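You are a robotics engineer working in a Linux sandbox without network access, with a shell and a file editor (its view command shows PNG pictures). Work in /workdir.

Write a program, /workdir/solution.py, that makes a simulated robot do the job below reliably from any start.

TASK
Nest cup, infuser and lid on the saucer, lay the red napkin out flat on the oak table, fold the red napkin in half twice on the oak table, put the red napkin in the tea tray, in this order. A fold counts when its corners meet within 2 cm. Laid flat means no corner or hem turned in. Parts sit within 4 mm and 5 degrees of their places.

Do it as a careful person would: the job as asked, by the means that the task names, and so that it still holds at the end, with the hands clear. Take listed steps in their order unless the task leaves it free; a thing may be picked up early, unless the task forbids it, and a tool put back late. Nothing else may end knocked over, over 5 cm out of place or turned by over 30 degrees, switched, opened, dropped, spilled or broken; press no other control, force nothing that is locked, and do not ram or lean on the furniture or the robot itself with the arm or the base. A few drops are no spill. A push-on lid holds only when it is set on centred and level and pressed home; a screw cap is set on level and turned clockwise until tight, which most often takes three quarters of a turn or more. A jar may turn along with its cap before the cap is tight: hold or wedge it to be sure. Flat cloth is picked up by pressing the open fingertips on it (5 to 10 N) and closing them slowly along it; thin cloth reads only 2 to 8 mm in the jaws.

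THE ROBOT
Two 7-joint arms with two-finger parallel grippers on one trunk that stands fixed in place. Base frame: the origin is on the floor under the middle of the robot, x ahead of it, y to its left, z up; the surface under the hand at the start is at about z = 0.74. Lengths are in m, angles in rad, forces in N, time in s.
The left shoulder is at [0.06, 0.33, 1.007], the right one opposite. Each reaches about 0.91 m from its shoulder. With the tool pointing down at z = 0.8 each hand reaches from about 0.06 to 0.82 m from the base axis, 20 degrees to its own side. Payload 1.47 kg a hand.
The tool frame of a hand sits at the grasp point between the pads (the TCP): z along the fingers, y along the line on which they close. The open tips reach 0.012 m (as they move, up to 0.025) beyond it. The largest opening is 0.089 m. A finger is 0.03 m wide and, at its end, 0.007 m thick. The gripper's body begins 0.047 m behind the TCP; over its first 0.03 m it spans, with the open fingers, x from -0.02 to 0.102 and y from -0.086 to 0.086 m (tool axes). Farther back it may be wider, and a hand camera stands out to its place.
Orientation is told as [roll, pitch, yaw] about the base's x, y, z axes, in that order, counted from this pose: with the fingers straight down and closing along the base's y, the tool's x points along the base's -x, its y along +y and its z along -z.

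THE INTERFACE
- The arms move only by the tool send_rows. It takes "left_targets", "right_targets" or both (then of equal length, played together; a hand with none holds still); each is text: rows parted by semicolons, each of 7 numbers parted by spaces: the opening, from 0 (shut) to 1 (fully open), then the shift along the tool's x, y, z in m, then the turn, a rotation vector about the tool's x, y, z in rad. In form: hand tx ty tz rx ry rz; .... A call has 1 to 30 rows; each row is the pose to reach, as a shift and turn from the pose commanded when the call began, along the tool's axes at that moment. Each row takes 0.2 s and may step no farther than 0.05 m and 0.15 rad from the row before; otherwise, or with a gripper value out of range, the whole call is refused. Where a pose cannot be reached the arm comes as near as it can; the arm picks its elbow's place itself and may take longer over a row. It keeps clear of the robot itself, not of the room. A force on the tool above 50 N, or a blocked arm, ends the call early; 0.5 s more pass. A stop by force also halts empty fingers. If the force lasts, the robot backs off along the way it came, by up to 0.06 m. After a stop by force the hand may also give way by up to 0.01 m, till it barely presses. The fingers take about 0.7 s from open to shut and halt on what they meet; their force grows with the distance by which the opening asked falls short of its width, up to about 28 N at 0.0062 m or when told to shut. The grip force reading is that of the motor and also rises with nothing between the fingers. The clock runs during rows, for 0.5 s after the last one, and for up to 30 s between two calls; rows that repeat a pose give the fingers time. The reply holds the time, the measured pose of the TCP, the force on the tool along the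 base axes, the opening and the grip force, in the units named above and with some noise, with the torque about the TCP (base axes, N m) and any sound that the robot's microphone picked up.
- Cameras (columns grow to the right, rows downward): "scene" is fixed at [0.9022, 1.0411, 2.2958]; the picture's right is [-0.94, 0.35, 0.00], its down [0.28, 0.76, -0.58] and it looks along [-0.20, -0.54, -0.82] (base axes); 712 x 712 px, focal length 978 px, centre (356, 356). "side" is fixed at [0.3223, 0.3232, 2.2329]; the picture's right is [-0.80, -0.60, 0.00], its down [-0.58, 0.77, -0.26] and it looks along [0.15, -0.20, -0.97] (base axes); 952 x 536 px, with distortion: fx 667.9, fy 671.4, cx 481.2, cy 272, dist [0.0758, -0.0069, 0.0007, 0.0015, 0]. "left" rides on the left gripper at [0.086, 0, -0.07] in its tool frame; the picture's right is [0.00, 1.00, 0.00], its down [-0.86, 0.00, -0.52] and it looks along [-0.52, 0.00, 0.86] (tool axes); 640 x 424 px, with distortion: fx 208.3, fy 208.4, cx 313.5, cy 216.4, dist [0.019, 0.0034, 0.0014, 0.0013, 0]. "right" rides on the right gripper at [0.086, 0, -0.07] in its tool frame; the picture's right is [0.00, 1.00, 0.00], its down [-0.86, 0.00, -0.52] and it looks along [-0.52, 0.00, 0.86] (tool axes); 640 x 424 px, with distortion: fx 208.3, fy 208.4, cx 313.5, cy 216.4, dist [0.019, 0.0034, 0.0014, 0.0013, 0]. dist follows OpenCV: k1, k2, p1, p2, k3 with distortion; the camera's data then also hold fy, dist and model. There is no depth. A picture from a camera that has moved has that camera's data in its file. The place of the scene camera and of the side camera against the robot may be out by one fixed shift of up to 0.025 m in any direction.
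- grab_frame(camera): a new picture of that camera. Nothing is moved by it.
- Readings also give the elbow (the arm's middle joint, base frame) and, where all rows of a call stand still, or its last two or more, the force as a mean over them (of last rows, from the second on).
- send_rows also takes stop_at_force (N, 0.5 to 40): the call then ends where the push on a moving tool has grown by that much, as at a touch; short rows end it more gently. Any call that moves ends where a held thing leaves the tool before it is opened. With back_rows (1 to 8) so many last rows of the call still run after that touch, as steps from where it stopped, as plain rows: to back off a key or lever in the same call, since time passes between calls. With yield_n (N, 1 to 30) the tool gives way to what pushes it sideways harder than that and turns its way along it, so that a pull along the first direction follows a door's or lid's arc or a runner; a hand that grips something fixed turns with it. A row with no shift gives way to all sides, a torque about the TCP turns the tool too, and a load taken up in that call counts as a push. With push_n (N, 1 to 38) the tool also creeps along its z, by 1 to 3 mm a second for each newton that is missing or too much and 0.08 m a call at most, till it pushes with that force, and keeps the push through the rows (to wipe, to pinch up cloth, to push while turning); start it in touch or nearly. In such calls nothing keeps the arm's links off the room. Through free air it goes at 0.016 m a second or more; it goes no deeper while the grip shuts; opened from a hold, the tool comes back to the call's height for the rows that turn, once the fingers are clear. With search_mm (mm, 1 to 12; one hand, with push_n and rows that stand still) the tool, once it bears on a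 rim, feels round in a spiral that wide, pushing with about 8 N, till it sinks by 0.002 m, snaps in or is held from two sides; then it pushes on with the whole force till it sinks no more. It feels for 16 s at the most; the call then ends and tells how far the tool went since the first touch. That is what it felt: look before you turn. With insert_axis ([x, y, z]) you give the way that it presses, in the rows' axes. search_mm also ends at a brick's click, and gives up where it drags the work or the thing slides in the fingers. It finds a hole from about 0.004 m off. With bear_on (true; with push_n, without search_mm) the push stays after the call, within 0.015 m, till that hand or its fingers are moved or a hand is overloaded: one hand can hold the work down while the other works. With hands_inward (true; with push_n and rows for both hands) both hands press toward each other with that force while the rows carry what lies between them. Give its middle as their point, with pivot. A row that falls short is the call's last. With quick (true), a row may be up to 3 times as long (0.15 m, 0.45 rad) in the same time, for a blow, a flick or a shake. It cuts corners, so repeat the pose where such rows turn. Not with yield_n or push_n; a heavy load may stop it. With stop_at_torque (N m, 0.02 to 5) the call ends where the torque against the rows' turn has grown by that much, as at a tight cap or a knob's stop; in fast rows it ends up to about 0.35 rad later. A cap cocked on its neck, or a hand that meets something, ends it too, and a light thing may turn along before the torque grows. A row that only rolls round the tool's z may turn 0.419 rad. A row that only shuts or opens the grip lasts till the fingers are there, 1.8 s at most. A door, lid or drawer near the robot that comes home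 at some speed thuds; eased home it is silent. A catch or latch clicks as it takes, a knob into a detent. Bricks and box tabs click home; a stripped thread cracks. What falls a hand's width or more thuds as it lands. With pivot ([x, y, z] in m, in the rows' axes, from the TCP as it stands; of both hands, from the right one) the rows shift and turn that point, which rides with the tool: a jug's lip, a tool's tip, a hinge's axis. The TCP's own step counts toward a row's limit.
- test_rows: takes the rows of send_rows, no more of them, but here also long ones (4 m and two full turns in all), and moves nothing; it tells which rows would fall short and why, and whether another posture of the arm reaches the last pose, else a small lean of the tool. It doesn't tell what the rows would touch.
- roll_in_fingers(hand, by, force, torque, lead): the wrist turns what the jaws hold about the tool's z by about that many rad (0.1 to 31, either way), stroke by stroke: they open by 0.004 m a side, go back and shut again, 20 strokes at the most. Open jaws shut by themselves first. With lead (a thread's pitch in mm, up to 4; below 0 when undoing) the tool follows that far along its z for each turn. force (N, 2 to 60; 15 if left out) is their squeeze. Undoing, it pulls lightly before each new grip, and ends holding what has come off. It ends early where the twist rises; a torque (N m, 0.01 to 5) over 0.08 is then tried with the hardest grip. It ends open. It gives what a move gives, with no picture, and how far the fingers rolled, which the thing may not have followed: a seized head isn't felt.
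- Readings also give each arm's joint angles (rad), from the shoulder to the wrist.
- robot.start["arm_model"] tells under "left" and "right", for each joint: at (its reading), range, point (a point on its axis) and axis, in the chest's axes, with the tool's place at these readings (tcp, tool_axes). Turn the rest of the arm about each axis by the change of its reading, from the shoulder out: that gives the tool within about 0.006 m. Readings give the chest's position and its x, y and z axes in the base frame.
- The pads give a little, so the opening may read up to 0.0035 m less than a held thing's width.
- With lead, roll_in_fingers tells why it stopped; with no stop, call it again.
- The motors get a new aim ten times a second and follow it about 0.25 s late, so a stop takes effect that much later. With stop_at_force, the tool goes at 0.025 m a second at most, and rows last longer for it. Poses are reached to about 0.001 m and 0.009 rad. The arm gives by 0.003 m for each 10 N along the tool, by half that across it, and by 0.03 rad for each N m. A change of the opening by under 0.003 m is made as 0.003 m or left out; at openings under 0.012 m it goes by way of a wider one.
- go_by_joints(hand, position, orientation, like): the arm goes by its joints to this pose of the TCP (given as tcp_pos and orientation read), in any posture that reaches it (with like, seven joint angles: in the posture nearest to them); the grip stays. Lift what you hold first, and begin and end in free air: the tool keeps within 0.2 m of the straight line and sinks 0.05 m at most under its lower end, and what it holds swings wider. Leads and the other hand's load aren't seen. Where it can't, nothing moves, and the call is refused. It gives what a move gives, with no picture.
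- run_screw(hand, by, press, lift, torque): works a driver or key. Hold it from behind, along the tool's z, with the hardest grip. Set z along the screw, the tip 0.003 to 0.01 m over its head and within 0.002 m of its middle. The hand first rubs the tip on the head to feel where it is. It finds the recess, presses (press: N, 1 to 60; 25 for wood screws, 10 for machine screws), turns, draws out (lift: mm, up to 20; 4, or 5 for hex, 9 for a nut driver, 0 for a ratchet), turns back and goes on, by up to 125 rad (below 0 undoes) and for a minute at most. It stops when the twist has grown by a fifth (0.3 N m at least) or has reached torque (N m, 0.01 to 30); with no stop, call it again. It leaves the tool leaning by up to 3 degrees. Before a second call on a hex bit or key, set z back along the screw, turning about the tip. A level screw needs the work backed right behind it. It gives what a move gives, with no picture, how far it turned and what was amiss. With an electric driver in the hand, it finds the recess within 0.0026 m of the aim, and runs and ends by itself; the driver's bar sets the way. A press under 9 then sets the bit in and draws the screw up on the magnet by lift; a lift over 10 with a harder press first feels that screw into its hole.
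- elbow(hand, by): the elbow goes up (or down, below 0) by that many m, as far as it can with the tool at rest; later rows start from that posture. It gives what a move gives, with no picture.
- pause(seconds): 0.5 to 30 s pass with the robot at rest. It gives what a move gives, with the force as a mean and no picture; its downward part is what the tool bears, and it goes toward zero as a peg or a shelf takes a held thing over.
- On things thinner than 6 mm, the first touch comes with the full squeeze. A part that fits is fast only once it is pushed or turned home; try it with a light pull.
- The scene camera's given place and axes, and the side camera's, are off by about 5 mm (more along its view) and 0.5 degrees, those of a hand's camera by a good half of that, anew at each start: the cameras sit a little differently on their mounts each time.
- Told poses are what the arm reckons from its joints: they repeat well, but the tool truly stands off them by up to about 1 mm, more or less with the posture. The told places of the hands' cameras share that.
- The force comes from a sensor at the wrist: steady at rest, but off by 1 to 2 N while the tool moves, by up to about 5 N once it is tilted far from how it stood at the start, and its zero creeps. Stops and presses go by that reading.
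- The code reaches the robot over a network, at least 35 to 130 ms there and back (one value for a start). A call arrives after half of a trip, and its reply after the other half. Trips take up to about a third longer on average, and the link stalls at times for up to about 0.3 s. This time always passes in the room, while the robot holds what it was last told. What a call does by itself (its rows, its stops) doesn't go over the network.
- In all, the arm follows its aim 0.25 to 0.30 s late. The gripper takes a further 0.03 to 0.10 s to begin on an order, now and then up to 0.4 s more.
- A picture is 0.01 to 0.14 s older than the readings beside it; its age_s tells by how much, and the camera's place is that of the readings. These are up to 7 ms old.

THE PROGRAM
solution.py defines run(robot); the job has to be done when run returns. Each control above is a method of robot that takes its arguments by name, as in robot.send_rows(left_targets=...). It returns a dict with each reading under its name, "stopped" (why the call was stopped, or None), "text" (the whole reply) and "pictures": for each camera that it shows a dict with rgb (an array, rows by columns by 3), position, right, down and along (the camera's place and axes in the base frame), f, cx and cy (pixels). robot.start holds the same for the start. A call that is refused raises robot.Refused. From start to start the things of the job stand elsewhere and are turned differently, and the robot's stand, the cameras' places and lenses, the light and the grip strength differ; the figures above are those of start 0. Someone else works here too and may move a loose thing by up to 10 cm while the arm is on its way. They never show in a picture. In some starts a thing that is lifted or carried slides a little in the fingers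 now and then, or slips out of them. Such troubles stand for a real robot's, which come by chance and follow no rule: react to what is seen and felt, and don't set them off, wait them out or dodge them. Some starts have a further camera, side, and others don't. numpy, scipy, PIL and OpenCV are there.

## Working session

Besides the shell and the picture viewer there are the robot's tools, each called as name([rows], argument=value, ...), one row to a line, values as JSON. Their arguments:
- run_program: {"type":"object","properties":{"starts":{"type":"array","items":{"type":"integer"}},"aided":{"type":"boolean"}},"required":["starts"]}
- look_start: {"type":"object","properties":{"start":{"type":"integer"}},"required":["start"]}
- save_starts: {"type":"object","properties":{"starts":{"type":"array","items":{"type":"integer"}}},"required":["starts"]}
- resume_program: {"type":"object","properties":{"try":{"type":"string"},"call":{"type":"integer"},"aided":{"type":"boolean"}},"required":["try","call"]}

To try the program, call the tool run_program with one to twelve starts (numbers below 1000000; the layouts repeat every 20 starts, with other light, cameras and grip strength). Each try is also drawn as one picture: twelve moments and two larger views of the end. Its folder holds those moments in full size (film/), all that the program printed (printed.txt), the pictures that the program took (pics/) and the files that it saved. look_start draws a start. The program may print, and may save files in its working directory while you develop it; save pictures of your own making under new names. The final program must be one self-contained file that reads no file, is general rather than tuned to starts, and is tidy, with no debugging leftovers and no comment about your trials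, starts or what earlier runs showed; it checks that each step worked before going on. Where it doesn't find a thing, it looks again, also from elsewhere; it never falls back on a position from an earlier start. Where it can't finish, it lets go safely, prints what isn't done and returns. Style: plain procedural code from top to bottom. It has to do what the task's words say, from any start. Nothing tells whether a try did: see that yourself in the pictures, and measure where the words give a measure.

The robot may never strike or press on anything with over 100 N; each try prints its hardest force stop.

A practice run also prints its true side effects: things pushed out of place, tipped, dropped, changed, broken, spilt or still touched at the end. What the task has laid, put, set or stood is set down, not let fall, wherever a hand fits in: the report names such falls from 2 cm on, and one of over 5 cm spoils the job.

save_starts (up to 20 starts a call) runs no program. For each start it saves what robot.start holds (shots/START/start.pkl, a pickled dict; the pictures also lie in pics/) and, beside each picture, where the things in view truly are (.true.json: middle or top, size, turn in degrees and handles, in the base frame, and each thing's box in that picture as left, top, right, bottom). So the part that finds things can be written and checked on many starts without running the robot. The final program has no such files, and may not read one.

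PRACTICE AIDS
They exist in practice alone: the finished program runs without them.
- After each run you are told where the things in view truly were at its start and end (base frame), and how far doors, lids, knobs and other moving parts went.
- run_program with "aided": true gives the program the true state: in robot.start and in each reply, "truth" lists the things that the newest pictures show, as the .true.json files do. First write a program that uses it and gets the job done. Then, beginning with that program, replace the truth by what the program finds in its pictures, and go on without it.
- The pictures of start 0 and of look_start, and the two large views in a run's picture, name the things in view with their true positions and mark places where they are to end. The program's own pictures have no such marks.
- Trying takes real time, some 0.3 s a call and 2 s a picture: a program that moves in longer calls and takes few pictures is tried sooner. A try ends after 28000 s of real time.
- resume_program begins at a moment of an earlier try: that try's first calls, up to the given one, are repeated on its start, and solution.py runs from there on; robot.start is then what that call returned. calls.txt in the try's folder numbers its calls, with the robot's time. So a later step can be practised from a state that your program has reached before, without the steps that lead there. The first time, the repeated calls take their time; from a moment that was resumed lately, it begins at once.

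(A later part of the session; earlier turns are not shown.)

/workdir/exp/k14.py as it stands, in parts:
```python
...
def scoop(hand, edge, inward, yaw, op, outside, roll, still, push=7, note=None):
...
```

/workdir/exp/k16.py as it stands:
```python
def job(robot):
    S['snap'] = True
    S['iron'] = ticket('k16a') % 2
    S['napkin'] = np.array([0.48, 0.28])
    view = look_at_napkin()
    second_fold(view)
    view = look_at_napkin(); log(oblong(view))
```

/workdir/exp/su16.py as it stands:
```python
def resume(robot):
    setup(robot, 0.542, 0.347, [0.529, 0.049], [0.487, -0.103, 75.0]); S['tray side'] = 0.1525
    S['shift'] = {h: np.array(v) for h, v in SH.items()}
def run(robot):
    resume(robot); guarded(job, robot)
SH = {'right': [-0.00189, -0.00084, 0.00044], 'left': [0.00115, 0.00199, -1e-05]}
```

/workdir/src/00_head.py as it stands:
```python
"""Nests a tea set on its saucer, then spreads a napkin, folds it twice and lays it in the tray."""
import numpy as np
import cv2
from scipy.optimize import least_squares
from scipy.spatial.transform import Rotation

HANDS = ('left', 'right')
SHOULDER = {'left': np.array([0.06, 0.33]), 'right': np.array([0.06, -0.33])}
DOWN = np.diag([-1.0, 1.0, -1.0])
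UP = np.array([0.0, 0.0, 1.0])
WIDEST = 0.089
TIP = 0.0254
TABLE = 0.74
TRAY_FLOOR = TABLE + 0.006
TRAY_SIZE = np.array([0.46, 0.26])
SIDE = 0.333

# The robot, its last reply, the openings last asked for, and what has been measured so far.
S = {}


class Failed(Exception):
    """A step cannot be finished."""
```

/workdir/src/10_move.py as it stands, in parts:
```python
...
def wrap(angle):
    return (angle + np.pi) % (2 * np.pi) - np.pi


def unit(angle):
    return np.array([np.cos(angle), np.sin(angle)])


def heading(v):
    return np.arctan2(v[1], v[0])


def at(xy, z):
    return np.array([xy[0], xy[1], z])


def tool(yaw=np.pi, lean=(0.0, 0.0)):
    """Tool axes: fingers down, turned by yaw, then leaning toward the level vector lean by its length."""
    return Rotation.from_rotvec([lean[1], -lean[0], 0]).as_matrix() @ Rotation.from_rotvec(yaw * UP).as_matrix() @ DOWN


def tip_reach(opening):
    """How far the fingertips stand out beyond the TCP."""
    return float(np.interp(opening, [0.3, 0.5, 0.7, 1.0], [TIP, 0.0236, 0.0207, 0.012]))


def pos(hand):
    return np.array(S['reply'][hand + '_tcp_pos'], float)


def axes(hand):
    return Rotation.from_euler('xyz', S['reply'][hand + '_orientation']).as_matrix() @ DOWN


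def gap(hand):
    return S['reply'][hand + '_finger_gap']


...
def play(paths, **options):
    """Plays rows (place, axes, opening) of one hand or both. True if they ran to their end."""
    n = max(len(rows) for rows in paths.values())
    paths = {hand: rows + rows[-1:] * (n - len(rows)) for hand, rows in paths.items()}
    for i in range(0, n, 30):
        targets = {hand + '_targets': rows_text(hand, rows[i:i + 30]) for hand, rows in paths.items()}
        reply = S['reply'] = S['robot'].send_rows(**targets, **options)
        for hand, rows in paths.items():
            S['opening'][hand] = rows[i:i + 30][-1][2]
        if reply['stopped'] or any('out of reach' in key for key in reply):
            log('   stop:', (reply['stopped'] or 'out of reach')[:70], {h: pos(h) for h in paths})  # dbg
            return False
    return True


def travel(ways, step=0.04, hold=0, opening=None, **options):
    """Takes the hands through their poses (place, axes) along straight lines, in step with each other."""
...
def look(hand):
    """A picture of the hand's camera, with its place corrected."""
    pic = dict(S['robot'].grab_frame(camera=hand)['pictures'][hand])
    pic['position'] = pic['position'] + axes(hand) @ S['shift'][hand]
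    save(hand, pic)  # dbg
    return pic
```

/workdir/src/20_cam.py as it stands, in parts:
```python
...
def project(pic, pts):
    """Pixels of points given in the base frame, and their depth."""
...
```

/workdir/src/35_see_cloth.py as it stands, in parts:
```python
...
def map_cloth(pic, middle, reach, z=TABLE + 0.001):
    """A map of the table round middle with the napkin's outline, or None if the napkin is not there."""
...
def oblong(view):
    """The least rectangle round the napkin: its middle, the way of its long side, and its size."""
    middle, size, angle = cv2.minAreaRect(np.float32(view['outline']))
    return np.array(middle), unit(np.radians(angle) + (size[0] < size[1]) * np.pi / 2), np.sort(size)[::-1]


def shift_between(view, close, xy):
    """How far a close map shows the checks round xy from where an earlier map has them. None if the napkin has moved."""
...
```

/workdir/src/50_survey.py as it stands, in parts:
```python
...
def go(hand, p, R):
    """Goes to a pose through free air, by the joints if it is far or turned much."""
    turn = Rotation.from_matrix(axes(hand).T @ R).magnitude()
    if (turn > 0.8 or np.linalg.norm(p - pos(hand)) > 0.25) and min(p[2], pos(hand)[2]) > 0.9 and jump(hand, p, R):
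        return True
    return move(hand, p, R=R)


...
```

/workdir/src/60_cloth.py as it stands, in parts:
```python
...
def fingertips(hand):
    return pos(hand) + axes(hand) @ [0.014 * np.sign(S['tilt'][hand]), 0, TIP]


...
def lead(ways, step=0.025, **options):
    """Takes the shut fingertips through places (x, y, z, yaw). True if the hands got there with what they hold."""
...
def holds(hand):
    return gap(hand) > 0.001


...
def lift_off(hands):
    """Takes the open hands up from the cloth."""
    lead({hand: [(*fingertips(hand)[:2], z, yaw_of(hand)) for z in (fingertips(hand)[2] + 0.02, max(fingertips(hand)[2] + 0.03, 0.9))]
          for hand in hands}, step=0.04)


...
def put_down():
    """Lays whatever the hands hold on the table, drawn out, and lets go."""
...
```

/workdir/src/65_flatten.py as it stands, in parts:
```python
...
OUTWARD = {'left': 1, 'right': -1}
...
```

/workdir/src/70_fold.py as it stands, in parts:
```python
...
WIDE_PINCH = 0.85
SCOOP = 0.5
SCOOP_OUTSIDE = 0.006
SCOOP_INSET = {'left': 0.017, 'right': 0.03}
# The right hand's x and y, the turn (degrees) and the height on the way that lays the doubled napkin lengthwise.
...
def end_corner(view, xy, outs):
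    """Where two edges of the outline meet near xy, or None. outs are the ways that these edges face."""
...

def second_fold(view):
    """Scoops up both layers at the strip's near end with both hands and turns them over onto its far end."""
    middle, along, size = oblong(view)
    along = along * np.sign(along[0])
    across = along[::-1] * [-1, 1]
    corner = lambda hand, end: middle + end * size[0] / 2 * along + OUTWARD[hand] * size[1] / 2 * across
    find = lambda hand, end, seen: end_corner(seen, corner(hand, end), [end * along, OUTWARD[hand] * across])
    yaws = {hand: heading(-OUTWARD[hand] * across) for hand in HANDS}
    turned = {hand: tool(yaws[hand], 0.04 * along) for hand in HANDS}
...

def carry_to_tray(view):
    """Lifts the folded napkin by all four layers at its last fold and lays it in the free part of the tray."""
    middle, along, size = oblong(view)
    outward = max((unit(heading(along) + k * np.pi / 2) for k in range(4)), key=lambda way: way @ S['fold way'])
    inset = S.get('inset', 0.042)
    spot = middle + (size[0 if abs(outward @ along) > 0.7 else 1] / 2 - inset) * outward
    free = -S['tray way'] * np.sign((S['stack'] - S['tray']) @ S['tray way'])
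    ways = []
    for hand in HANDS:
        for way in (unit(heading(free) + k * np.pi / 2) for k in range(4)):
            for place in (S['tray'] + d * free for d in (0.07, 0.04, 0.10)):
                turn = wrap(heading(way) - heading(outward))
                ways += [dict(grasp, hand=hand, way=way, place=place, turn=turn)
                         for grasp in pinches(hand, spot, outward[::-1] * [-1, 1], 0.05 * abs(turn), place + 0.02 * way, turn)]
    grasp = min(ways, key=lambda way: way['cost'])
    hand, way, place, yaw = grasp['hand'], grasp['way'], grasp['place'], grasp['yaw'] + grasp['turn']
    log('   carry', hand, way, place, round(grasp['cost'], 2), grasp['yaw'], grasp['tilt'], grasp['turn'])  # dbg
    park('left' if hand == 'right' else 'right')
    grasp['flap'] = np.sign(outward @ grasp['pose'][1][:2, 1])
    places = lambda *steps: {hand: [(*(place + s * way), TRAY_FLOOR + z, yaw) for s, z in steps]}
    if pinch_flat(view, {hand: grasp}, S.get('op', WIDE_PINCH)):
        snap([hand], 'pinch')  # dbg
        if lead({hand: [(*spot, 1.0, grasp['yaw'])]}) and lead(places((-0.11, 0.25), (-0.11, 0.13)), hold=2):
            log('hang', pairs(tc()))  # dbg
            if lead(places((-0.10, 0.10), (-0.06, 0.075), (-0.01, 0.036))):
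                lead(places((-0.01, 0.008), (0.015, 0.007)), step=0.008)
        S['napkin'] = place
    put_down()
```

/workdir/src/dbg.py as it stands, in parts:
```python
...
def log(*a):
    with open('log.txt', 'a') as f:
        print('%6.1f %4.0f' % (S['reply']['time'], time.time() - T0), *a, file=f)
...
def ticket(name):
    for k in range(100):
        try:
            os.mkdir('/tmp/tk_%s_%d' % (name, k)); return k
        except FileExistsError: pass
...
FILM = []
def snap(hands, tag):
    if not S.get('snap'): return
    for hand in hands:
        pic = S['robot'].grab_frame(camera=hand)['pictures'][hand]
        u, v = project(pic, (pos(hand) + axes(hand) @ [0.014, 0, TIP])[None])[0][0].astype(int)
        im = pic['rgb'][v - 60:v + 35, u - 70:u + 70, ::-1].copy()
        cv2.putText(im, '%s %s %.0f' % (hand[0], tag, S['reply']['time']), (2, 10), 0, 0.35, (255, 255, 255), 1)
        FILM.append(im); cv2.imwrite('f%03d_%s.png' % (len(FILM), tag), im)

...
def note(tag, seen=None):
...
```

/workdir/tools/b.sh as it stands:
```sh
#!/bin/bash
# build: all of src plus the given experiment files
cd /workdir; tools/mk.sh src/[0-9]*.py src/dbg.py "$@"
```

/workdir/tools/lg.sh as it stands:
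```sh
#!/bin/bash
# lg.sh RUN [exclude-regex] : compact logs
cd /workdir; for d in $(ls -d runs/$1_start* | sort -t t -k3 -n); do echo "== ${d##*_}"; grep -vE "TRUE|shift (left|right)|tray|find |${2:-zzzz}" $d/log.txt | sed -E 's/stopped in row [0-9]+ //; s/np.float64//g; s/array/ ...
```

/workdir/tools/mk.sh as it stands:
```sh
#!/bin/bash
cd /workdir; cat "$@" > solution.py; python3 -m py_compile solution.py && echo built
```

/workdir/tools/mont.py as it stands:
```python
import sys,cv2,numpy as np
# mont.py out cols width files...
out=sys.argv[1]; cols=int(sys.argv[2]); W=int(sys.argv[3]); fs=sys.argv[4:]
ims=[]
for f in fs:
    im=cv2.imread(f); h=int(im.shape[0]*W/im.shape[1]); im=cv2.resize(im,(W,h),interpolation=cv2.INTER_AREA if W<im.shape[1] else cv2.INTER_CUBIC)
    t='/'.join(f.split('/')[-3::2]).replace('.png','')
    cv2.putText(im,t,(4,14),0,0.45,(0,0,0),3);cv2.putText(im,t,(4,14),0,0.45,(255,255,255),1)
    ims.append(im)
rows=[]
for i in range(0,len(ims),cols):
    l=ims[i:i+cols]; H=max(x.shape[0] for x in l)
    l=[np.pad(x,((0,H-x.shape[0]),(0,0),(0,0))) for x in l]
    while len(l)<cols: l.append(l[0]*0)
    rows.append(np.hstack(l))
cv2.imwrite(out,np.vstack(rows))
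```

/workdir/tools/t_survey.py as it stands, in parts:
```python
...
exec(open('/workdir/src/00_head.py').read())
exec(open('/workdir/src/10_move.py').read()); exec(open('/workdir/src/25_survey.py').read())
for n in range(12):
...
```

View /workdir/view/m.png

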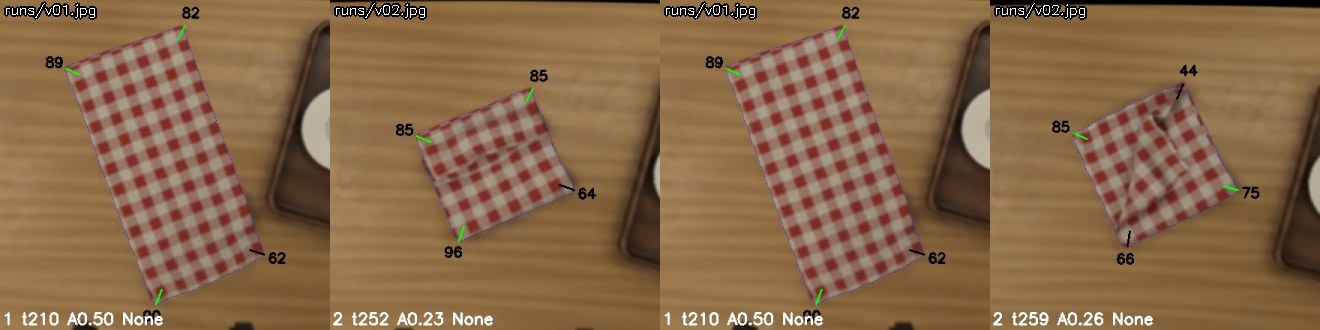

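```bash
cd /workdir; python - <<'EOF'
s=open('src/10_move.py').read()
s=s.replace("(reply['stopped'] or 'out of reach')[:70]","(reply['stopped'] or str([(k, v) for k, v in reply.items() if 'out of reach' in k]))[:170]")
open('src/10_move.py','w').write(s)
EOF
cat > exp/k17.py <<'EOF'
def shot(hand, tag):
    pic = S['robot'].grab_frame(camera=hand)['pictures'][hand]
    u, v = project(pic, (pos(hand) + axes(hand) @ [0.014, 0, TIP])[None])[0][0].astype(int)
    im = pic['rgb'][max(v - 70, 0):v + 50, u - 90:u + 90, ::-1].copy()
    FILM.append(im); cv2.imwrite('f%03d_%s.png' % (len(FILM), tag), im)
def job(robot):
    op, outside, roll, dl, follow, push = T = TRIALS[ticket(NAME)]; log('TRIAL', T)
    middle, along = np.array([0.4816, 0.2811 - 0.0025]), np.array([0.9386, 0.345])
    across = along[::-1] * [-1, 1]
    S['frame'] = middle, along, across
    end = middle - 0.1685 * along
    spots = {'left': end + (0.0842 - dl) * across, 'right': end - (0.0842 - 0.03) * across}
    yaws = {hand: heading(-OUTWARD[hand] * across) for hand in HANDS}
    poses = {}
    for hand in HANDS:
        R = tool(yaws[hand], along * roll)
        poses[hand] = at(spots[hand] + along * (op * WIDEST / 2 - outside), TABLE + 0.002) - R @ [0, 0, TIP], R
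    travel({hand: [(p + 0.06 * UP, R)] for hand, (p, R) in poses.items()}, opening=op)
    note('start'); shot('left', 'start')
    rise = (tip_reach(op) - TIP + 0.003) * UP
    travel({hand: [(p + rise + 0.03 * UP, R), (p + rise, R)] for hand, (p, R) in poses.items()}, step=0.02)
    play({hand: [(pos(hand), axes(hand), op)] * 5 for hand in poses}, push_n=push); shot('left', 'press')
    gs = list(np.linspace(op, 0.1, round((op - 0.1) / 0.06) + 1)) + [0, 0]
    play({hand: [(pos(hand) - at(along, 0) * follow * (op - g) * WIDEST / 2, axes(hand), g) for g in gs] for hand in poses}, push_n=push)
    shot('left', 'shut')
    travel({hand: [(pos(hand) + 0.012 * UP, axes(hand))] for hand in poses}, step=0.006)
    note('pinch'); shot('left', 'up')
    starts = {hand: fingertips(hand)[:2] for hand in HANDS}
    depth = op * WIDEST - outside
    radius = SIDE / 2 - depth
    arc = lambda angle: (radius + (radius - 0.004) * np.sin(angle), 0.012 + (radius - 0.02) * np.cos(angle))
    places = lambda steps: {hand: [(*(starts[hand] + s * along), TABLE + z, yaws[hand]) for s, z in steps] for hand in HANDS}
    lead(places([(0.025, 0.04), arc(-0.5), arc(0.0)]), step=0.02); note('top'); shot('left', 'top')
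    if FULL:
        lead(places([arc(0.4), arc(0.8), arc(1.1), arc(1.4)]), step=0.015); lead(places([(2 * radius - 0.005, 0.008)]), step=0.008)
        note('down'); shot('left', 'down')
        play({hand: [(pos(hand) + at(along, 0) * g * WIDEST / 2, axes(hand), g) for g in np.linspace(0.08, 0.4, 5)] for hand in HANDS})
        note('open'); shot('left', 'open')
        lead({hand: [(*(fingertips(hand)[:2] + (depth + 0.005) * along), TABLE + 0.008, yaws[hand])] for hand in HANDS}, step=0.008)
        note('iron'); shot('left', 'iron')
        lift_off(HANDS); note('end'); shot('left', 'end')
NAME = 'k17a'; FULL = True
TRIALS = [(0.5, 0.002, 0.04, 0.025, 1.0, 7), (0.4, -0.009, 0.0, 0.025, 1.0, 7), (0.5, 0.006, 0.09, 0.025, 0.0, 9)]
EOF
tools/b.sh exp/su16.py exp/k17.py
```

```text
built
```

resume_program(try="075_start16", call=133, aided=true)

```text
start 16: the program ran to its end; ended at 246 s after 27 calls; force stops 0; side effects: none; picture: runs/101_start16/film.png
truly, at the start (base frame, m): green cup middle [0.439, -0.069, 0.783], turned 75.0 degrees; steel infuser middle [0.545, -0.098, 0.777], turned 75.0 degrees; green lid middle [0.466, -0.18, 0.761], turned 75.0 degrees; red napkin middle [0.625, 0.385, 0.756], its own corners [[0.659, 0.438, 0.74], [0.722, 0.393, 0.747], [0.698, 0.253, 0.741], [0.494, 0.433, 0.741]], 34% lying open; oak table top [0.624, -0.085, 0.74], turned 90.0 degrees; tea tray top [0.487, -0.103, 0.746], turned -105.0 degrees; tea tray middle [0.487, -0.103, 0.751], turned -105.0 degrees; saucer middle [0.529, 0.049, 0.752], turned 75.0 degrees
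truly, at the end (base frame, m): green cup middle [0.439, -0.069, 0.783], turned 75.0 degrees; steel infuser middle [0.545, -0.098, 0.777], turned 75.0 degrees; green lid middle [0.466, -0.18, 0.761], turned 75.0 degrees; red napkin middle [0.543, 0.288, 0.744], its own corners [[0.586, 0.41, 0.741], [0.48, 0.207, 0.748], [0.577, 0.396, 0.743], [0.571, 0.409, 0.742]], 28% lying open; oak table top [0.624, -0.085, 0.74], turned 90.0 degrees; tea tray top [0.487, -0.103, 0.746], turned -105.0 degrees; saucer middle [0.529, 0.049, 0.752], turned 75.0 degrees; tea tray middle [0.487, -0.103, 0.751], turned -105.0 degrees
```

resume_program(try="075_start16", call=133, aided=true)

```text
start 16: the program ran to its end; ended at 246 s after 27 calls; force stops 0; side effects: none; picture: runs/102_start16/film.png
truly, at the start (base frame, m): green cup middle [0.439, -0.069, 0.783], turned 75.0 degrees; steel infuser middle [0.545, -0.098, 0.777], turned 75.0 degrees; green lid middle [0.466, -0.18, 0.761], turned 75.0 degrees; red napkin middle [0.625, 0.385, 0.756], its own corners [[0.659, 0.438, 0.74], [0.722, 0.393, 0.747], [0.698, 0.253, 0.741], [0.494, 0.433, 0.741]], 34% lying open; oak table top [0.624, -0.085, 0.74], turned 90.0 degrees; tea tray top [0.487, -0.103, 0.746], turned -105.0 degrees; tea tray middle [0.487, -0.103, 0.751], turned -105.0 degrees; saucer middle [0.529, 0.049, 0.752], turned 75.0 degrees
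truly, at the end (base frame, m): green cup middle [0.439, -0.069, 0.783], turned 75.0 degrees; steel infuser middle [0.545, -0.098, 0.777], turned 75.0 degrees; green lid middle [0.466, -0.18, 0.761], turned 75.0 degrees; red napkin middle [0.578, 0.305, 0.744], its own corners [[0.63, 0.422, 0.741], [0.505, 0.23, 0.741], [0.582, 0.394, 0.744], [0.624, 0.422, 0.742]], 27% lying open; oak table top [0.624, -0.085, 0.74], turned 90.0 degrees; tea tray top [0.487, -0.103, 0.746], turned -105.0 degrees; saucer middle [0.529, 0.049, 0.752], turned 75.0 degrees; tea tray middle [0.487, -0.103, 0.751], turned -105.0 degrees
```

resume_program(try="075_start16", call=133, aided=true)

```text
start 16: the program ran to its end; ended at 252 s after 27 calls; force stops 0; side effects: none; picture: runs/103_start16/film.png
truly, at the start (base frame, m): green cup middle [0.439, -0.069, 0.783], turned 75.0 degrees; steel infuser middle [0.545, -0.098, 0.777], turned 75.0 degrees; green lid middle [0.466, -0.18, 0.761], turned 75.0 degrees; red napkin middle [0.625, 0.385, 0.756], its own corners [[0.659, 0.438, 0.74], [0.722, 0.393, 0.747], [0.698, 0.253, 0.741], [0.494, 0.433, 0.741]], 34% lying open; oak table top [0.624, -0.085, 0.74], turned 90.0 degrees; tea tray top [0.487, -0.103, 0.746], turned -105.0 degrees; tea tray middle [0.487, -0.103, 0.751], turned -105.0 degrees; saucer middle [0.529, 0.049, 0.752], turned 75.0 degrees
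truly, at the end (base frame, m): green cup middle [0.439, -0.069, 0.783], turned 75.0 degrees; steel infuser middle [0.545, -0.098, 0.777], turned 75.0 degrees; green lid middle [0.466, -0.18, 0.761], turned 75.0 degrees; red napkin middle [0.575, 0.292, 0.745], its own corners [[0.604, 0.431, 0.741], [0.511, 0.215, 0.753], [0.557, 0.248, 0.751], [0.6, 0.43, 0.741]], 30% lying open; oak table top [0.624, -0.085, 0.74], turned 90.0 degrees; tea tray top [0.487, -0.103, 0.746], turned -105.0 degrees; saucer middle [0.529, 0.049, 0.752], turned 75.0 degrees; tea tray middle [0.487, -0.103, 0.751], turned -105.0 degrees
```

```bash
cd /workdir; for r in 101 102 103; do tools/lg.sh $r zzz 250; done; python tools/mont.py view/m.png 9 180 runs/10[123]_start16/f0*.png
```

```text
== start16
 220.3 0 TRIAL 0.5, 0.002, 0.04, 0.025, 1.0, 7
 221.9 2 RES start a [-167 -168 167 170] s [82 75 84 83] z [ 1 10 1 1] max 339 tip [-148 60] 0.0447 0.0445
 230.2 35 RES pinch a [-188 -171 129 142] s [63 71 82 75] z [ 1 22 2 1] max 331 tip [-171 58] 0.0016 0.0021
 233.5 49 RES top a [-116 -46 128 141] s [-42 72 82 75] z [ 1 129 2 1] max 283 tip [-46 59] 0.0016 0.0021
 239.0 72 RES down a [-57 72 130 142] s [-39 70 83 75] z [ 1 20 2 1] max 229 tip [72 57] 0.0016 0.0021
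 240.9 80 RES open a [-57 106 130 142] s [-39 62 83 75] z [ 1 40 2 1] max 229 tip [90 58] 0.0351 0.0359
 243.0 89 RES iron a [-23 130 129 143] s [-66 76 92 87] z [5 3 2 1] max 226 tip [137 58] 0.0351 0.0359
 245.2 95 RES end a [-26 130 129 143] s [-67 77 92 87] z [8 3 2 1] max 229 tip [137 58] 0.0351 0.0359
== start16
 220.3 0 TRIAL 0.4, -0.009, 0.0, 0.025, 1.0, 7
 221.8 2 RES start a [-167 -168 167 170] s [82 75 84 83] z [ 1 10 1 1] max 339 tip [-142 60] 0.0359 0.0356
 229.0 28 RES pinch a [-170 -161 145 152] s [81 81 79 76] z [1 3 1 1] max 322 tip [-160 58] 0.0016 0.0021
 232.4 45 RES top a [-114 -39 144 151] s [-39 80 80 77] z [ 1 106 2 1] max 289 tip [-38 59] 0.0016 0.0021
 238.8 71 RES down a [-45 80 144 151] s [-44 80 81 77] z [1 3 2 1] max 231 tip [80 57] 0.0016 0.0021
 240.7 79 RES open a [-45 97 149 156] s [-39 75 78 74] z [1 4 2 1] max 230 tip [97 58] 0.0351 0.0351
 243.1 89 RES iron a [ 6 143 183 190] s [-54 74 85 83] z [1 4 1 1] max 229 tip [147 58] 0.0351 0.0351
 245.4 95 RES end a [ 5 134 183 189] s [-54 74 85 83] z [1 4 2 1] max 229 tip [146 58] 0.0351 0.0351
== start16
 220.3 0 TRIAL 0.5, 0.006, 0.09, 0.025, 0.0, 9
 221.8 2 RES start a [-167 -168 167 170] s [82 75 84 83] z [ 1 10 1 1] max 339 tip [-152 60] 0.0447 0.0445
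 235.3 57 stop: left hand: the held thing left the tool; the commanded pose is now the measured one {'left': [0.3164, 0.2796, 0.7748], 'right': [0.3558, 0.1762, 0.7736]}
 235.3 58 RES pinch a [-166 -167 166 170] s [75 67 84 83] z [1 7 1 1] max 338 tip [-153 58] 0.0 0.0016
 238.6 74 RES top a [-112 -89 160 165] s [-27 -25 87 87] z [ 1 35 1 1] max 299 tip [-25 58] 0.0 0.0016
 245.0 110 RES down a [-40 21 160 165] s [-37 -35 87 87] z [ 6 14 1 1] max 240 tip [98 58] 0.0 0.0016
 246.8 119 RES open a [-38 23 160 165] s [-38 -38 89 88] z [ 9 13 1 1] max 239 tip [115 58] 0.0356 0.0351
 249.0 129 RES iron a [ 7 62 163 167] s [-70 -54 101 101] z [13 11 1 1] max 235 tip [159 58] 0.0356 0.0348
 251.3 135 RES end a [ 6 60 163 167] s [-70 -55 101 101] z [13 11 1 1] max 235 tip [159 58] 0.0356 0.0351
```

View /workdir/view/m.png

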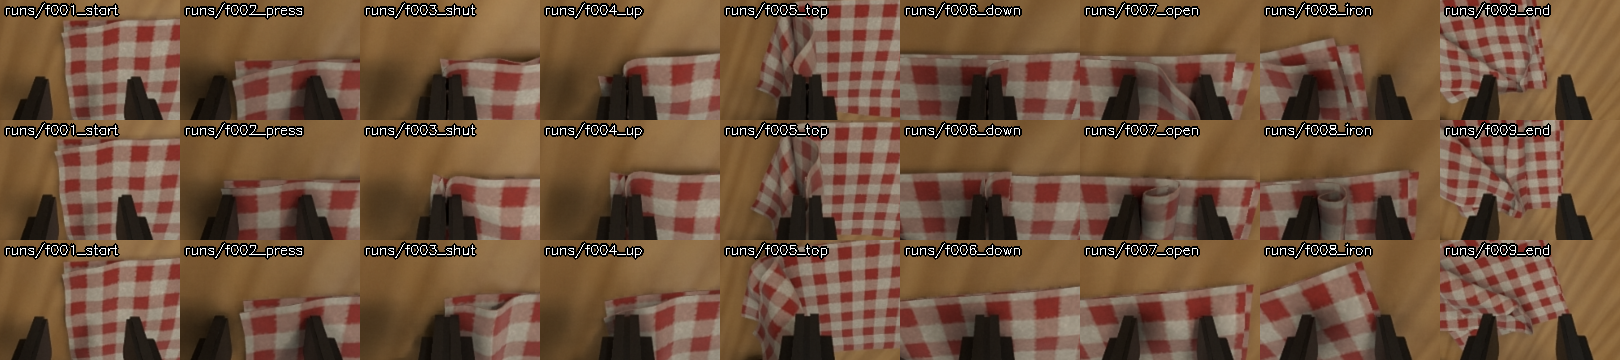

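```bash
cd /workdir; cat > exp/k18.py <<'EOF'
def shot(hand, tag):
    pic = S['robot'].grab_frame(camera=hand)['pictures'][hand]
    u, v = project(pic, (pos(hand) + axes(hand) @ [0.014, 0, TIP])[None])[0][0].astype(int)
    im = pic['rgb'][max(v - 60, 0):v + 30, u - 90:u + 90, ::-1].copy()
    FILM.append(im); cv2.imwrite('f%03d_%s.png' % (len(FILM), tag), im)
middle, along = np.array([0.4816, 0.2811 - 0.0025]), np.array([0.9386, 0.345])
across = along[::-1] * [-1, 1]
def feel(tag):
    r = S['reply']
    log(tag, *['| F %.1f T %.3f %.3f roll %.3f z %.4f' % (r[h + '_wrist_force'][2], np.array(r[h + '_ft_torque'][:2]) @ across, np.array(r[h + '_ft_torque'][:2]) @ along, axes(h)[:2, 2] @ along, pos(h)[2]) for h in HANDS])
def job(robot):
    op, outside, dl = 0.6, 0.007, 0.025
    S['frame'] = middle, along, across
    end = middle - 0.1685 * along
    spots = {'left': end + (0.0842 - dl) * across, 'right': end - (0.0842 - 0.03) * across}
    yaws = {hand: heading(-OUTWARD[hand] * across) for hand in HANDS}
    def pose(hand, roll, z=0.0):
        R = tool(yaws[hand], along * roll)
        return at(spots[hand] + along * (op * WIDEST / 2 - outside), TABLE + z) - R @ [0, 0, tip_reach(op)], R
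    travel({hand: [pose(hand, 0, 0.05)] for hand in HANDS}, opening=op)
    for roll in (-0.05, -0.035, -0.02, -0.005, 0.01, 0.025, 0.04):
        travel({hand: [pose(hand, roll, 0.006)] for hand in HANDS}, hold=3); 
        if roll == -0.05: feel('air')
        play({hand: [(pos(hand), axes(hand), op)] * 8 for hand in HANDS}, push_n=8); feel('%.3f' % roll)
EOF
tools/b.sh exp/su16.py exp/k18.py; python -c "
import numpy as np
from scipy.spatial.transform import Rotation
exec(open('src/00_head.py').read()); exec(open('src/10_move.py').read())
print(tool(0,(0.1,0))[:,2])"
```

```text
built
[ 0.09983342  0.         -0.99500417]
```

resume_program(try="075_start16", call=133, aided=true)

```text
start 16: the program ran to its end; ended at 250 s after 15 calls; force stops 0; side effects: napkin is still touched; picture: runs/104_start16/film.png
truly, at the start (base frame, m): green cup middle [0.439, -0.069, 0.783], turned 75.0 degrees; steel infuser middle [0.545, -0.098, 0.777], turned 75.0 degrees; green lid middle [0.466, -0.18, 0.761], turned 75.0 degrees; red napkin middle [0.625, 0.385, 0.756], its own corners [[0.659, 0.438, 0.74], [0.722, 0.393, 0.747], [0.698, 0.253, 0.741], [0.494, 0.433, 0.741]], 34% lying open; oak table top [0.624, -0.085, 0.74], turned 90.0 degrees; tea tray top [0.487, -0.103, 0.746], turned -105.0 degrees; tea tray middle [0.487, -0.103, 0.751], turned -105.0 degrees; saucer middle [0.529, 0.049, 0.752], turned 75.0 degrees
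truly, at the end (base frame, m): green cup middle [0.439, -0.069, 0.783], turned 75.0 degrees; steel infuser middle [0.545, -0.098, 0.777], turned 75.0 degrees; green lid middle [0.466, -0.18, 0.761], turned 75.0 degrees; red napkin middle [0.48, 0.282, 0.741], its own corners [[0.611, 0.415, 0.741], [0.296, 0.297, 0.741], [0.295, 0.292, 0.743], [0.607, 0.415, 0.741]], 51% lying open; oak table top [0.624, -0.085, 0.74], turned 90.0 degrees; tea tray top [0.487, -0.103, 0.746], turned -105.0 degrees; saucer middle [0.529, 0.049, 0.752], turned 75.0 degrees; tea tray middle [0.487, -0.103, 0.751], turned -105.0 degrees
```

```bash
cd /workdir; tools/lg.sh 104 zzz 250
```

```text
== start16
 225.0 10 air | F -0.2 T -0.015 -0.016 roll -0.050 z 0.7676 | F 0.3 T -0.004 -0.076 roll -0.047 z 0.7682
 227.3 18 -0.050 | F 7.1 T -0.247 0.005 roll -0.037 z 0.7639 | F 7.6 T -0.257 -0.084 roll -0.032 z 0.7633
 231.0 37 -0.035 | F 7.4 T -0.277 0.058 roll -0.036 z 0.7640 | F 7.4 T -0.232 -0.064 roll -0.038 z 0.7637
 234.7 50 -0.020 | F 7.8 T -0.276 0.026 roll -0.021 z 0.7635 | F 7.4 T -0.264 -0.065 roll -0.021 z 0.7629
 238.4 66 -0.005 | F 7.5 T -0.286 0.055 roll -0.007 z 0.7631 | F 7.5 T -0.243 -0.036 roll -0.007 z 0.7626
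 242.1 81 0.010 | F 9.2 T -0.140 0.034 roll 0.009 z 0.7625 | F 8.1 T -0.166 -0.040 roll 0.007 z 0.7622
 245.8 93 0.025 | F 7.0 T -0.125 -0.035 roll 0.019 z 0.7629 | F 7.4 T 0.002 -0.063 roll 0.019 z 0.7625
 249.5 104 0.040 | F 8.0 T 0.144 0.042 roll 0.031 z 0.7633 | F 7.9 T 0.298 -0.029 roll 0.031 z 0.7626
```

```bash
cd /workdir; python - <<'EOF'
s=open('exp/k18.py').read()
s=s[:s.index('def job')]+'''def job(robot):
    op, outside, dl, roll, follow, push = T = TRIALS[ticket(NAME)]; log('TRIAL', T)
    S['frame'] = middle, along, across
    end = middle - 0.1685 * along
    spots = {'left': end + (0.0842 - dl) * across, 'right': end - (0.0842 - 0.025) * across}
    yaws = {hand: heading(-OUTWARD[hand] * across) for hand in HANDS}
    def pose(hand, roll, z=0.0):
        R = tool(yaws[hand], along * roll)
        return at(spots[hand] + along * (op * WIDEST / 2 - outside), TABLE + z) - R @ [0, 0, tip_reach(op)], R
    travel({hand: [pose(hand, 0, 0.05)] for hand in HANDS}, opening=op); note('start')
    travel({hand: [pose(hand, roll, 0.004)] for hand in HANDS}, hold=1)
    play({hand: [(pos(hand), axes(hand), op)] * 7 for hand in HANDS}, push_n=push); feel('press'); shot('left', 'press')
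    for g in np.arange(op - 0.1, -0.01, -0.1):
        play({hand: [(pos(hand) - at(along, 0) * follow * 0.05 * WIDEST * k, axes(hand), max(0, g + 0.1 - 0.1 * k)) for k in (0.5, 1)] for hand in HANDS}, push_n=push)
        feel('%.1f' % g); shot('left', '%.1f' % g)
    travel({hand: [(pos(hand) + 0.03 * UP, axes(hand))] for hand in HANDS}, step=0.006)
    note('pinch'); shot('left', 'up')
NAME = 'k18b'
TRIALS = [(0.6, 0.007, 0.022, 0.025, 0, 8), (0.6, 0.007, 0.022, 0.025, -1, 8)]
'''
open('exp/k19.py','w').write(s)
EOF
tools/b.sh exp/su16.py exp/k19.py
```

```text
built
```

resume_program(try="075_start16", call=133, aided=true)

```text
start 16: the program ran to its end; ended at 243 s after 20 calls; force stops 0; side effects: napkin is still touched; picture: runs/105_start16/film.png
truly, at the start (base frame, m): green cup middle [0.439, -0.069, 0.783], turned 75.0 degrees; steel infuser middle [0.545, -0.098, 0.777], turned 75.0 degrees; green lid middle [0.466, -0.18, 0.761], turned 75.0 degrees; red napkin middle [0.625, 0.385, 0.756], its own corners [[0.659, 0.438, 0.74], [0.722, 0.393, 0.747], [0.698, 0.253, 0.741], [0.494, 0.433, 0.741]], 34% lying open; oak table top [0.624, -0.085, 0.74], turned 90.0 degrees; tea tray top [0.487, -0.103, 0.746], turned -105.0 degrees; tea tray middle [0.487, -0.103, 0.751], turned -105.0 degrees; saucer middle [0.529, 0.049, 0.752], turned 75.0 degrees
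truly, at the end (base frame, m): green cup middle [0.439, -0.069, 0.783], turned 75.0 degrees; steel infuser middle [0.545, -0.098, 0.777], turned 75.0 degrees; green lid middle [0.466, -0.18, 0.761], turned 75.0 degrees; red napkin middle [0.466, 0.279, 0.745], its own corners [[0.593, 0.414, 0.741], [0.286, 0.287, 0.741], [0.311, 0.292, 0.793], [0.588, 0.414, 0.741]], 49% lying open; oak table top [0.624, -0.085, 0.74], turned 90.0 degrees; tea tray top [0.487, -0.103, 0.746], turned -105.0 degrees; saucer middle [0.529, 0.049, 0.752], turned 75.0 degrees; tea tray middle [0.487, -0.103, 0.751], turned -105.0 degrees
```

resume_program(try="075_start16", call=133, aided=true)

```text
start 16: the program ran to its end; ended at 237 s after 20 calls; force stops 0; side effects: napkin is still touched; picture: runs/106_start16/film.png
truly, at the start (base frame, m): green cup middle [0.439, -0.069, 0.783], turned 75.0 degrees; steel infuser middle [0.545, -0.098, 0.777], turned 75.0 degrees; green lid middle [0.466, -0.18, 0.761], turned 75.0 degrees; red napkin middle [0.625, 0.385, 0.756], its own corners [[0.659, 0.438, 0.74], [0.722, 0.393, 0.747], [0.698, 0.253, 0.741], [0.494, 0.433, 0.741]], 34% lying open; oak table top [0.624, -0.085, 0.74], turned 90.0 degrees; tea tray top [0.487, -0.103, 0.746], turned -105.0 degrees; tea tray middle [0.487, -0.103, 0.751], turned -105.0 degrees; saucer middle [0.529, 0.049, 0.752], turned 75.0 degrees
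truly, at the end (base frame, m): green cup middle [0.439, -0.069, 0.783], turned 75.0 degrees; steel infuser middle [0.545, -0.098, 0.777], turned 75.0 degrees; green lid middle [0.466, -0.18, 0.761], turned 75.0 degrees; red napkin middle [0.481, 0.284, 0.748], its own corners [[0.61, 0.415, 0.741], [0.339, 0.312, 0.77], [0.345, 0.294, 0.796], [0.604, 0.415, 0.741]], 45% lying open; oak table top [0.624, -0.085, 0.74], turned 90.0 degrees; tea tray top [0.487, -0.103, 0.746], turned -105.0 degrees; saucer middle [0.529, 0.049, 0.752], turned 75.0 degrees; tea tray middle [0.487, -0.103, 0.751], turned -105.0 degrees
```

```bash
cd /workdir; for r in 105 106; do tools/lg.sh $r zzz 250; done; python tools/mont.py view/m.png 4 360 runs/10[56]_start16/f0*.png
```

```text
== start16
 220.3 0 TRIAL 0.6, 0.007, 0.022, 0.025, 0, 8
 222.6 3 RES start a [-167 -168 167 170] s [82 75 84 83] z [ 1 10 1 1] max 339 tip [-148 62] 0.0528 0.0536
 226.8 15 press | F 7.9 T 0.060 0.011 roll 0.025 z 0.7631 | F 6.9 T 0.077 -0.153 roll 0.025 z 0.7627
 228.2 20 0.5 | F 7.8 T -0.179 0.051 roll 0.028 z 0.7645 | F 9.2 T 0.087 -0.149 roll 0.028 z 0.7641
 229.7 26 0.4 | F 8.0 T -0.214 -0.026 roll 0.037 z 0.7654 | F 8.7 T 0.023 -0.120 roll 0.033 z 0.7652
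 231.3 33 0.3 | F 7.6 T -0.200 0.022 roll 0.037 z 0.7661 | F 7.8 T -0.165 -0.071 roll 0.037 z 0.7655
 232.9 40 0.2 | F 7.6 T -0.137 -0.061 roll 0.033 z 0.7665 | F 8.6 T -0.184 -0.078 roll 0.038 z 0.7658
 234.8 48 0.1 | F 8.2 T -0.101 -0.016 roll 0.033 z 0.7665 | F 8.1 T -0.176 -0.043 roll 0.040 z 0.7660
 241.1 78 0.0 | F 6.0 T -0.075 -0.028 roll 0.031 z 0.7665 | F 7.3 T -0.079 -0.018 roll 0.037 z 0.7659
 243.1 89 RES pinch a [-181 -156 147 151] s [75 71 90 89] z [ 1 53 1 1] max 332 tip [-150 63] 0.0109 0.0039
== start16
 220.3 0 TRIAL 0.6, 0.007, 0.022, 0.025, -1, 8
 221.8 2 RES start a [-167 -168 167 170] s [82 75 84 83] z [ 1 10 1 1] max 339 tip [-149 63] 0.0528 0.0536
 225.2 11 press | F 8.5 T -0.003 0.095 roll 0.023 z 0.7630 | F 8.4 T 0.083 -0.140 roll 0.023 z 0.7625
 226.3 16 0.5 | F 10.3 T 0.051 0.093 roll 0.021 z 0.7645 | F 8.6 T 0.098 -0.092 roll 0.023 z 0.7640
 228.1 22 0.4 | F 8.6 T 0.014 0.048 roll 0.021 z 0.7653 | F 10.3 T 0.106 -0.142 roll 0.021 z 0.7645
 229.2 28 0.3 | F 9.0 T -0.001 0.032 roll 0.026 z 0.7658 | F 8.6 T 0.106 -0.142 roll 0.026 z 0.7652
 230.4 33 0.2 | F 9.9 T -0.080 -0.072 roll 0.026 z 0.7658 | F 7.2 T -0.004 -0.076 roll 0.030 z 0.7653
 232.1 41 0.1 | F 8.2 T -0.073 -0.091 roll 0.028 z 0.7675 | F 8.8 T -0.027 -0.042 roll 0.033 z 0.7657
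 233.8 49 0.0 | F 2.6 T -0.002 -0.054 roll 0.019 z 0.7667 | F 7.2 T -0.063 -0.002 roll 0.026 z 0.7656
 236.6 63 RES pinch a [-122 -123 162 168] s [81 62 86 84] z [30 56 1 1] max 296 tip [-122 61] 0.0023 0.0036
```

View /workdir/view/m.png

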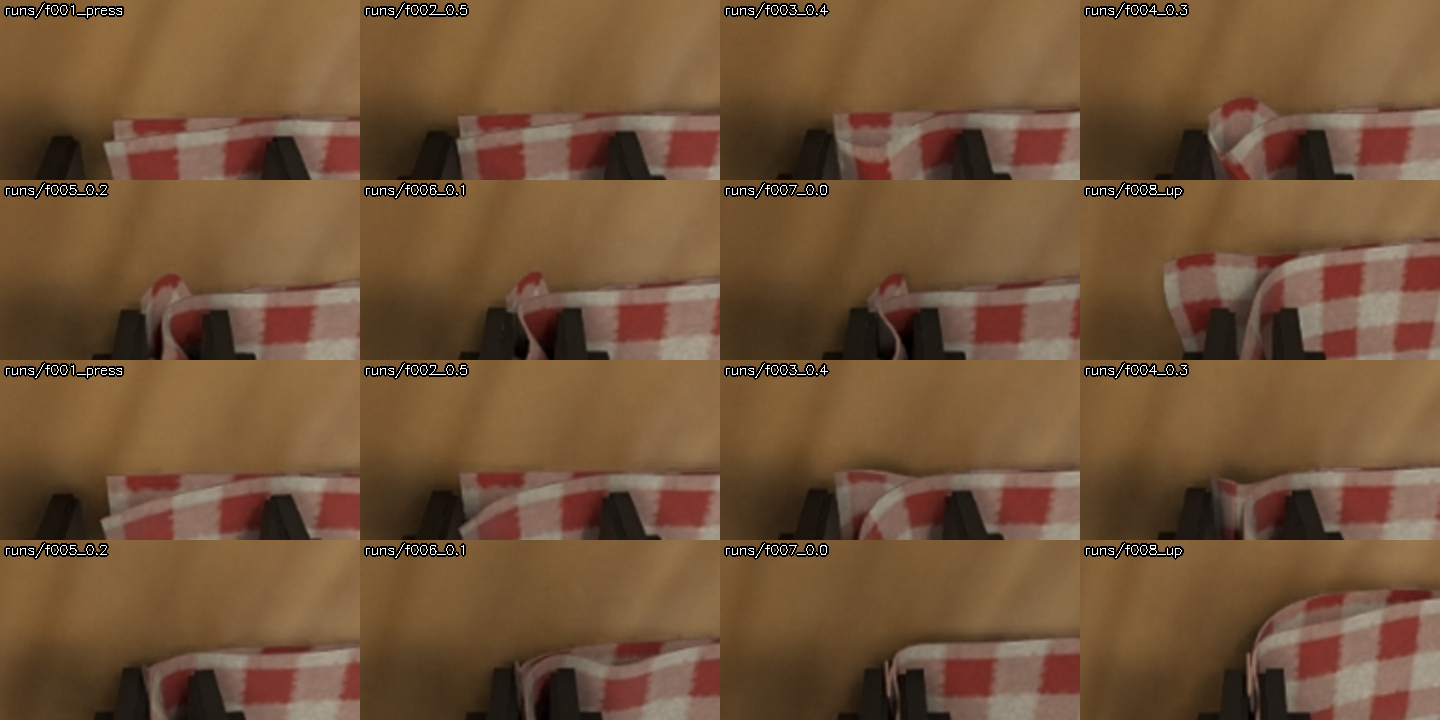

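```bash
cd /workdir; python - <<'EOF'
s=open('src/70_fold.py').read()
a=s.index('def second_fold'); b=s.index('def carry_to_tray')
new='''def scoop(poses, way):
    """Presses the open fingers down astride the napkin's edge. The outer ones then push it along way against the inner ones."""
    travel({hand: [(p + 0.03 * UP, R), (p + 0.004 * UP, R)] for hand, (p, R) in poses.items()}, step=0.02, hold=1)
    play({hand: [(pos(hand), axes(hand), SCOOP)] * 7 for hand in poses}, push_n=8)
    openings = list(np.arange(SCOOP - 0.03, 0.06, -0.03)) + [0, 0, 0]
    play({hand: [(pos(hand) + at(way, 0) * (SCOOP - g) * WIDEST / 2, axes(hand), g) for g in openings] for hand in poses}, push_n=8)
    travel({hand: [(pos(hand) + 0.03 * UP, axes(hand))] for hand in poses}, step=0.006)
    log('   scooped', [gap(h) for h in poses])  # dbg
    return all(holds(hand) for hand in poses)


def second_fold(view):
    """Scoops up both layers at the strip's near end with both hands and turns them over onto its far end."""
    middle, along, size = oblong(view)
    along = along * np.sign(along[0])
    across = along[::-1] * [-1, 1]
    corner = lambda hand, end: middle + end * size[0] / 2 * along + OUTWARD[hand] * size[1] / 2 * across
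    find = lambda hand, end, seen: end_corner(seen, corner(hand, end), [end * along, OUTWARD[hand] * across])
    yaws = {hand: heading(-OUTWARD[hand] * across) for hand in HANDS}
    turned = {hand: tool(yaws[hand], 0.025 * along) for hand in HANDS}
    depth = SCOOP * WIDEST - SCOOP_OUTSIDE
    spot = lambda hand, xy: xy - OUTWARD[hand] * SCOOP_INSET[hand] * across + (depth - SCOOP * WIDEST / 2) * along
    S['tilt'] = {hand: 0.0 for hand in HANDS}
    S['frame'] = middle, along, across  # dbg
    for hand in HANDS:
        go(hand, at(spot(hand, corner(hand, -1)) + OUTWARD[hand] * 0.06 * across, 0.93), turned[hand])
    travel({hand: [(at(spot(hand, corner(hand, -1)), TABLE + 0.105), turned[hand])] for hand in HANDS}, opening=SCOOP)
    near = {}
    for hand in HANDS:
        close = map_cloth(look(hand), corner(hand, -1), 0.2)
        near[hand] = find(hand, -1, close)
        if near[hand] is None or shift_between(view, close, spot(hand, near[hand])) is None:
            return
    note('start', near)  # dbg
    if not scoop({hand: (at(spot(hand, near[hand]), TABLE) - turned[hand] @ [0, 0, tip_reach(SCOOP)], turned[hand]) for hand in HANDS}, along):
        return put_down()
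    note('pinch'); snap(HANDS, 'up')  # dbg
    starts = {hand: fingertips(hand)[:2] for hand in HANDS}
    radius = SIDE / 2 - depth
    arc = lambda angle: (radius + (radius - 0.004) * np.sin(angle), 0.012 + (radius - 0.02) * np.cos(angle))
    places = lambda steps: {hand: [(*(starts[hand] + s * along), TABLE + z, yaws[hand]) for s, z in steps] for hand in HANDS}
    if not lead(places([arc(-0.9), arc(-0.5), arc(0.0), arc(0.35)]), step=0.02):
        return put_down()
    far = {hand: find(hand, 1, map_cloth(look(hand), corner(hand, 1), 0.14)) for hand in HANDS}
    note('top', far)  # dbg
    far = {hand: corner(hand, 1) if far[hand] is None else far[hand] for hand in HANDS}
    turn = wrap(heading(far['left'] - far['right']) - heading(near['left'] - near['right']))
    along, across = unit(heading(along) + turn), unit(heading(across) + turn)
    goal = far['left'] - SCOOP_INSET['left'] * across - (depth + 0.003) * along
    span = starts['right'] - starts['left']
    goals = {'left': goal, 'right': goal + np.linalg.norm(span) * unit(heading(span) + turn)}
    places = lambda steps: {hand: [(*(goals[hand] + (s - 2 * radius) * along), TABLE + z, yaws[hand] + turn) for s, z in steps] for hand in HANDS}
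    lead(places([arc(0.8), arc(1.1), arc(1.4)]), step=0.015)
    lead(places([(2 * radius, 0.008)]), step=0.008)
    note('down'); snap(HANDS, 'down')  # dbg
    play({hand: [(pos(hand) + at(along, 0) * g * WIDEST / 2, axes(hand), g) for g in np.linspace(0.08, SCOOP, 7)] for hand in HANDS})
    note('open'); snap(HANDS, 'open')  # dbg
    lead({hand: [(*(fingertips(hand)[:2] + 0.03 * along), TABLE + 0.025, yaws[hand] + turn)] for hand in HANDS}, step=0.008)
    note('nudge'); snap(HANDS, 'nudge')  # dbg
    lift_off(HANDS)
    note('end')  # dbg
    S['napkin'], S['fold way'] = goal - 0.04 * along - 0.07 * across, -along


'''
s=s[:a]+new+s[b:]
s=s.replace("SCOOP = 0.5\nSCOOP_OUTSIDE = 0.006\nSCOOP_INSET = {'left': 0.017, 'right': 0.03}","SCOOP = 0.55\nSCOOP_OUTSIDE = 0.007\nSCOOP_INSET = {'left': 0.022, 'right': 0.025}")
open('src/70_fold.py','w').write(s)
s=open('src/dbg.py').read()
s=s.replace("v - 60:v + 35, u - 70:u + 70","max(v - 70, 0):v + 40, u - 90:u + 90")
open('src/dbg.py','w').write(s)
EOF
tools/b.sh exp/su16.py exp/k16.py
```

```text
built
```

resume_program(try="073_start16", call=123, aided=true)

```text
start 16: the program ran to its end; ended at 255 s after 41 calls; force stops 0; side effects: none; picture: runs/107_start16/film.png
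truly, at the start (base frame, m): green cup middle [0.439, -0.069, 0.783], turned 75.0 degrees; steel infuser middle [0.545, -0.098, 0.777], turned 75.0 degrees; green lid middle [0.466, -0.18, 0.761], turned 75.0 degrees; red napkin middle [0.625, 0.385, 0.756], its own corners [[0.659, 0.438, 0.74], [0.722, 0.393, 0.747], [0.698, 0.253, 0.741], [0.494, 0.433, 0.741]], 34% lying open; oak table top [0.624, -0.085, 0.74], turned 90.0 degrees; tea tray top [0.487, -0.103, 0.746], turned -105.0 degrees; tea tray middle [0.487, -0.103, 0.751], turned -105.0 degrees; saucer middle [0.529, 0.049, 0.752], turned 75.0 degrees
truly, at the end (base frame, m): green cup middle [0.439, -0.069, 0.783], turned 75.0 degrees; steel infuser middle [0.545, -0.098, 0.777], turned 75.0 degrees; green lid middle [0.466, -0.18, 0.761], turned 75.0 degrees; red napkin middle [0.582, 0.315, 0.744], its own corners [[0.612, 0.42, 0.741], [0.56, 0.277, 0.745], [0.617, 0.428, 0.748], [0.608, 0.419, 0.741]], 27% lying open; oak table top [0.624, -0.085, 0.74], turned 90.0 degrees; tea tray top [0.487, -0.103, 0.746], turned -105.0 degrees; saucer middle [0.529, 0.049, 0.752], turned 75.0 degrees; tea tray middle [0.487, -0.103, 0.751], turned -105.0 degrees
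```

```bash
cd /workdir; tools/lg.sh 107 zzz 250; python tools/mont.py view/m.png 5 300 runs/107_start16/f0*.png runs/107_start16/v02.jpg
```

```text
== start16
 218.8 10 shift [ 1. -5.] likeness 0.97 overlap 0.97
 218.8 11 shift [-0. -0.] likeness 0.91 overlap 0.97
 218.8 12 RES start a [-168 -169 166 169] s [79 73 82 81] z [ 1 10 1 1] max 339 [-169 78] [-161 -83]
 230.2 47 scooped [0.0021, 0.0031]
 230.2 48 RES pinch a [-162 -127 165 169] s [69 74 82 81] z [ 1 29 1 1] max 331 tip [-127 56] 0.0021 0.0031
 234.4 68 RES top a [ 7 39 165 169] s [-32 75 82 81] z [ 32 111 1 1] max 201 [166 81] [167 -84]
 239.3 88 RES down a [ 52 121 165 169] s [-24 79 83 82] z [7 9 2 1] max 158 tip [120 61] 0.0021 0.0031
 241.7 100 RES open a [ 55 134 166 170] s [-25 74 82 82] z [ 6 38 1 1] max 157 tip [145 60] 0.0489 0.0491
 243.9 110 RES nudge a [ 72 178 166 170] s [-31 91 86 86] z [5 8 1 1] max 161 tip [175 58] 0.0489 0.0491
 246.2 114 RES end a [ 72 178 166 170] s [-31 91 86 86] z [5 8 1 1] max 161 tip [174 58] 0.0489 0.0491
 254.9 122 [0.5887, 0.3207], [0.8844, 0.4668], [0.1773, 0.1758]
```

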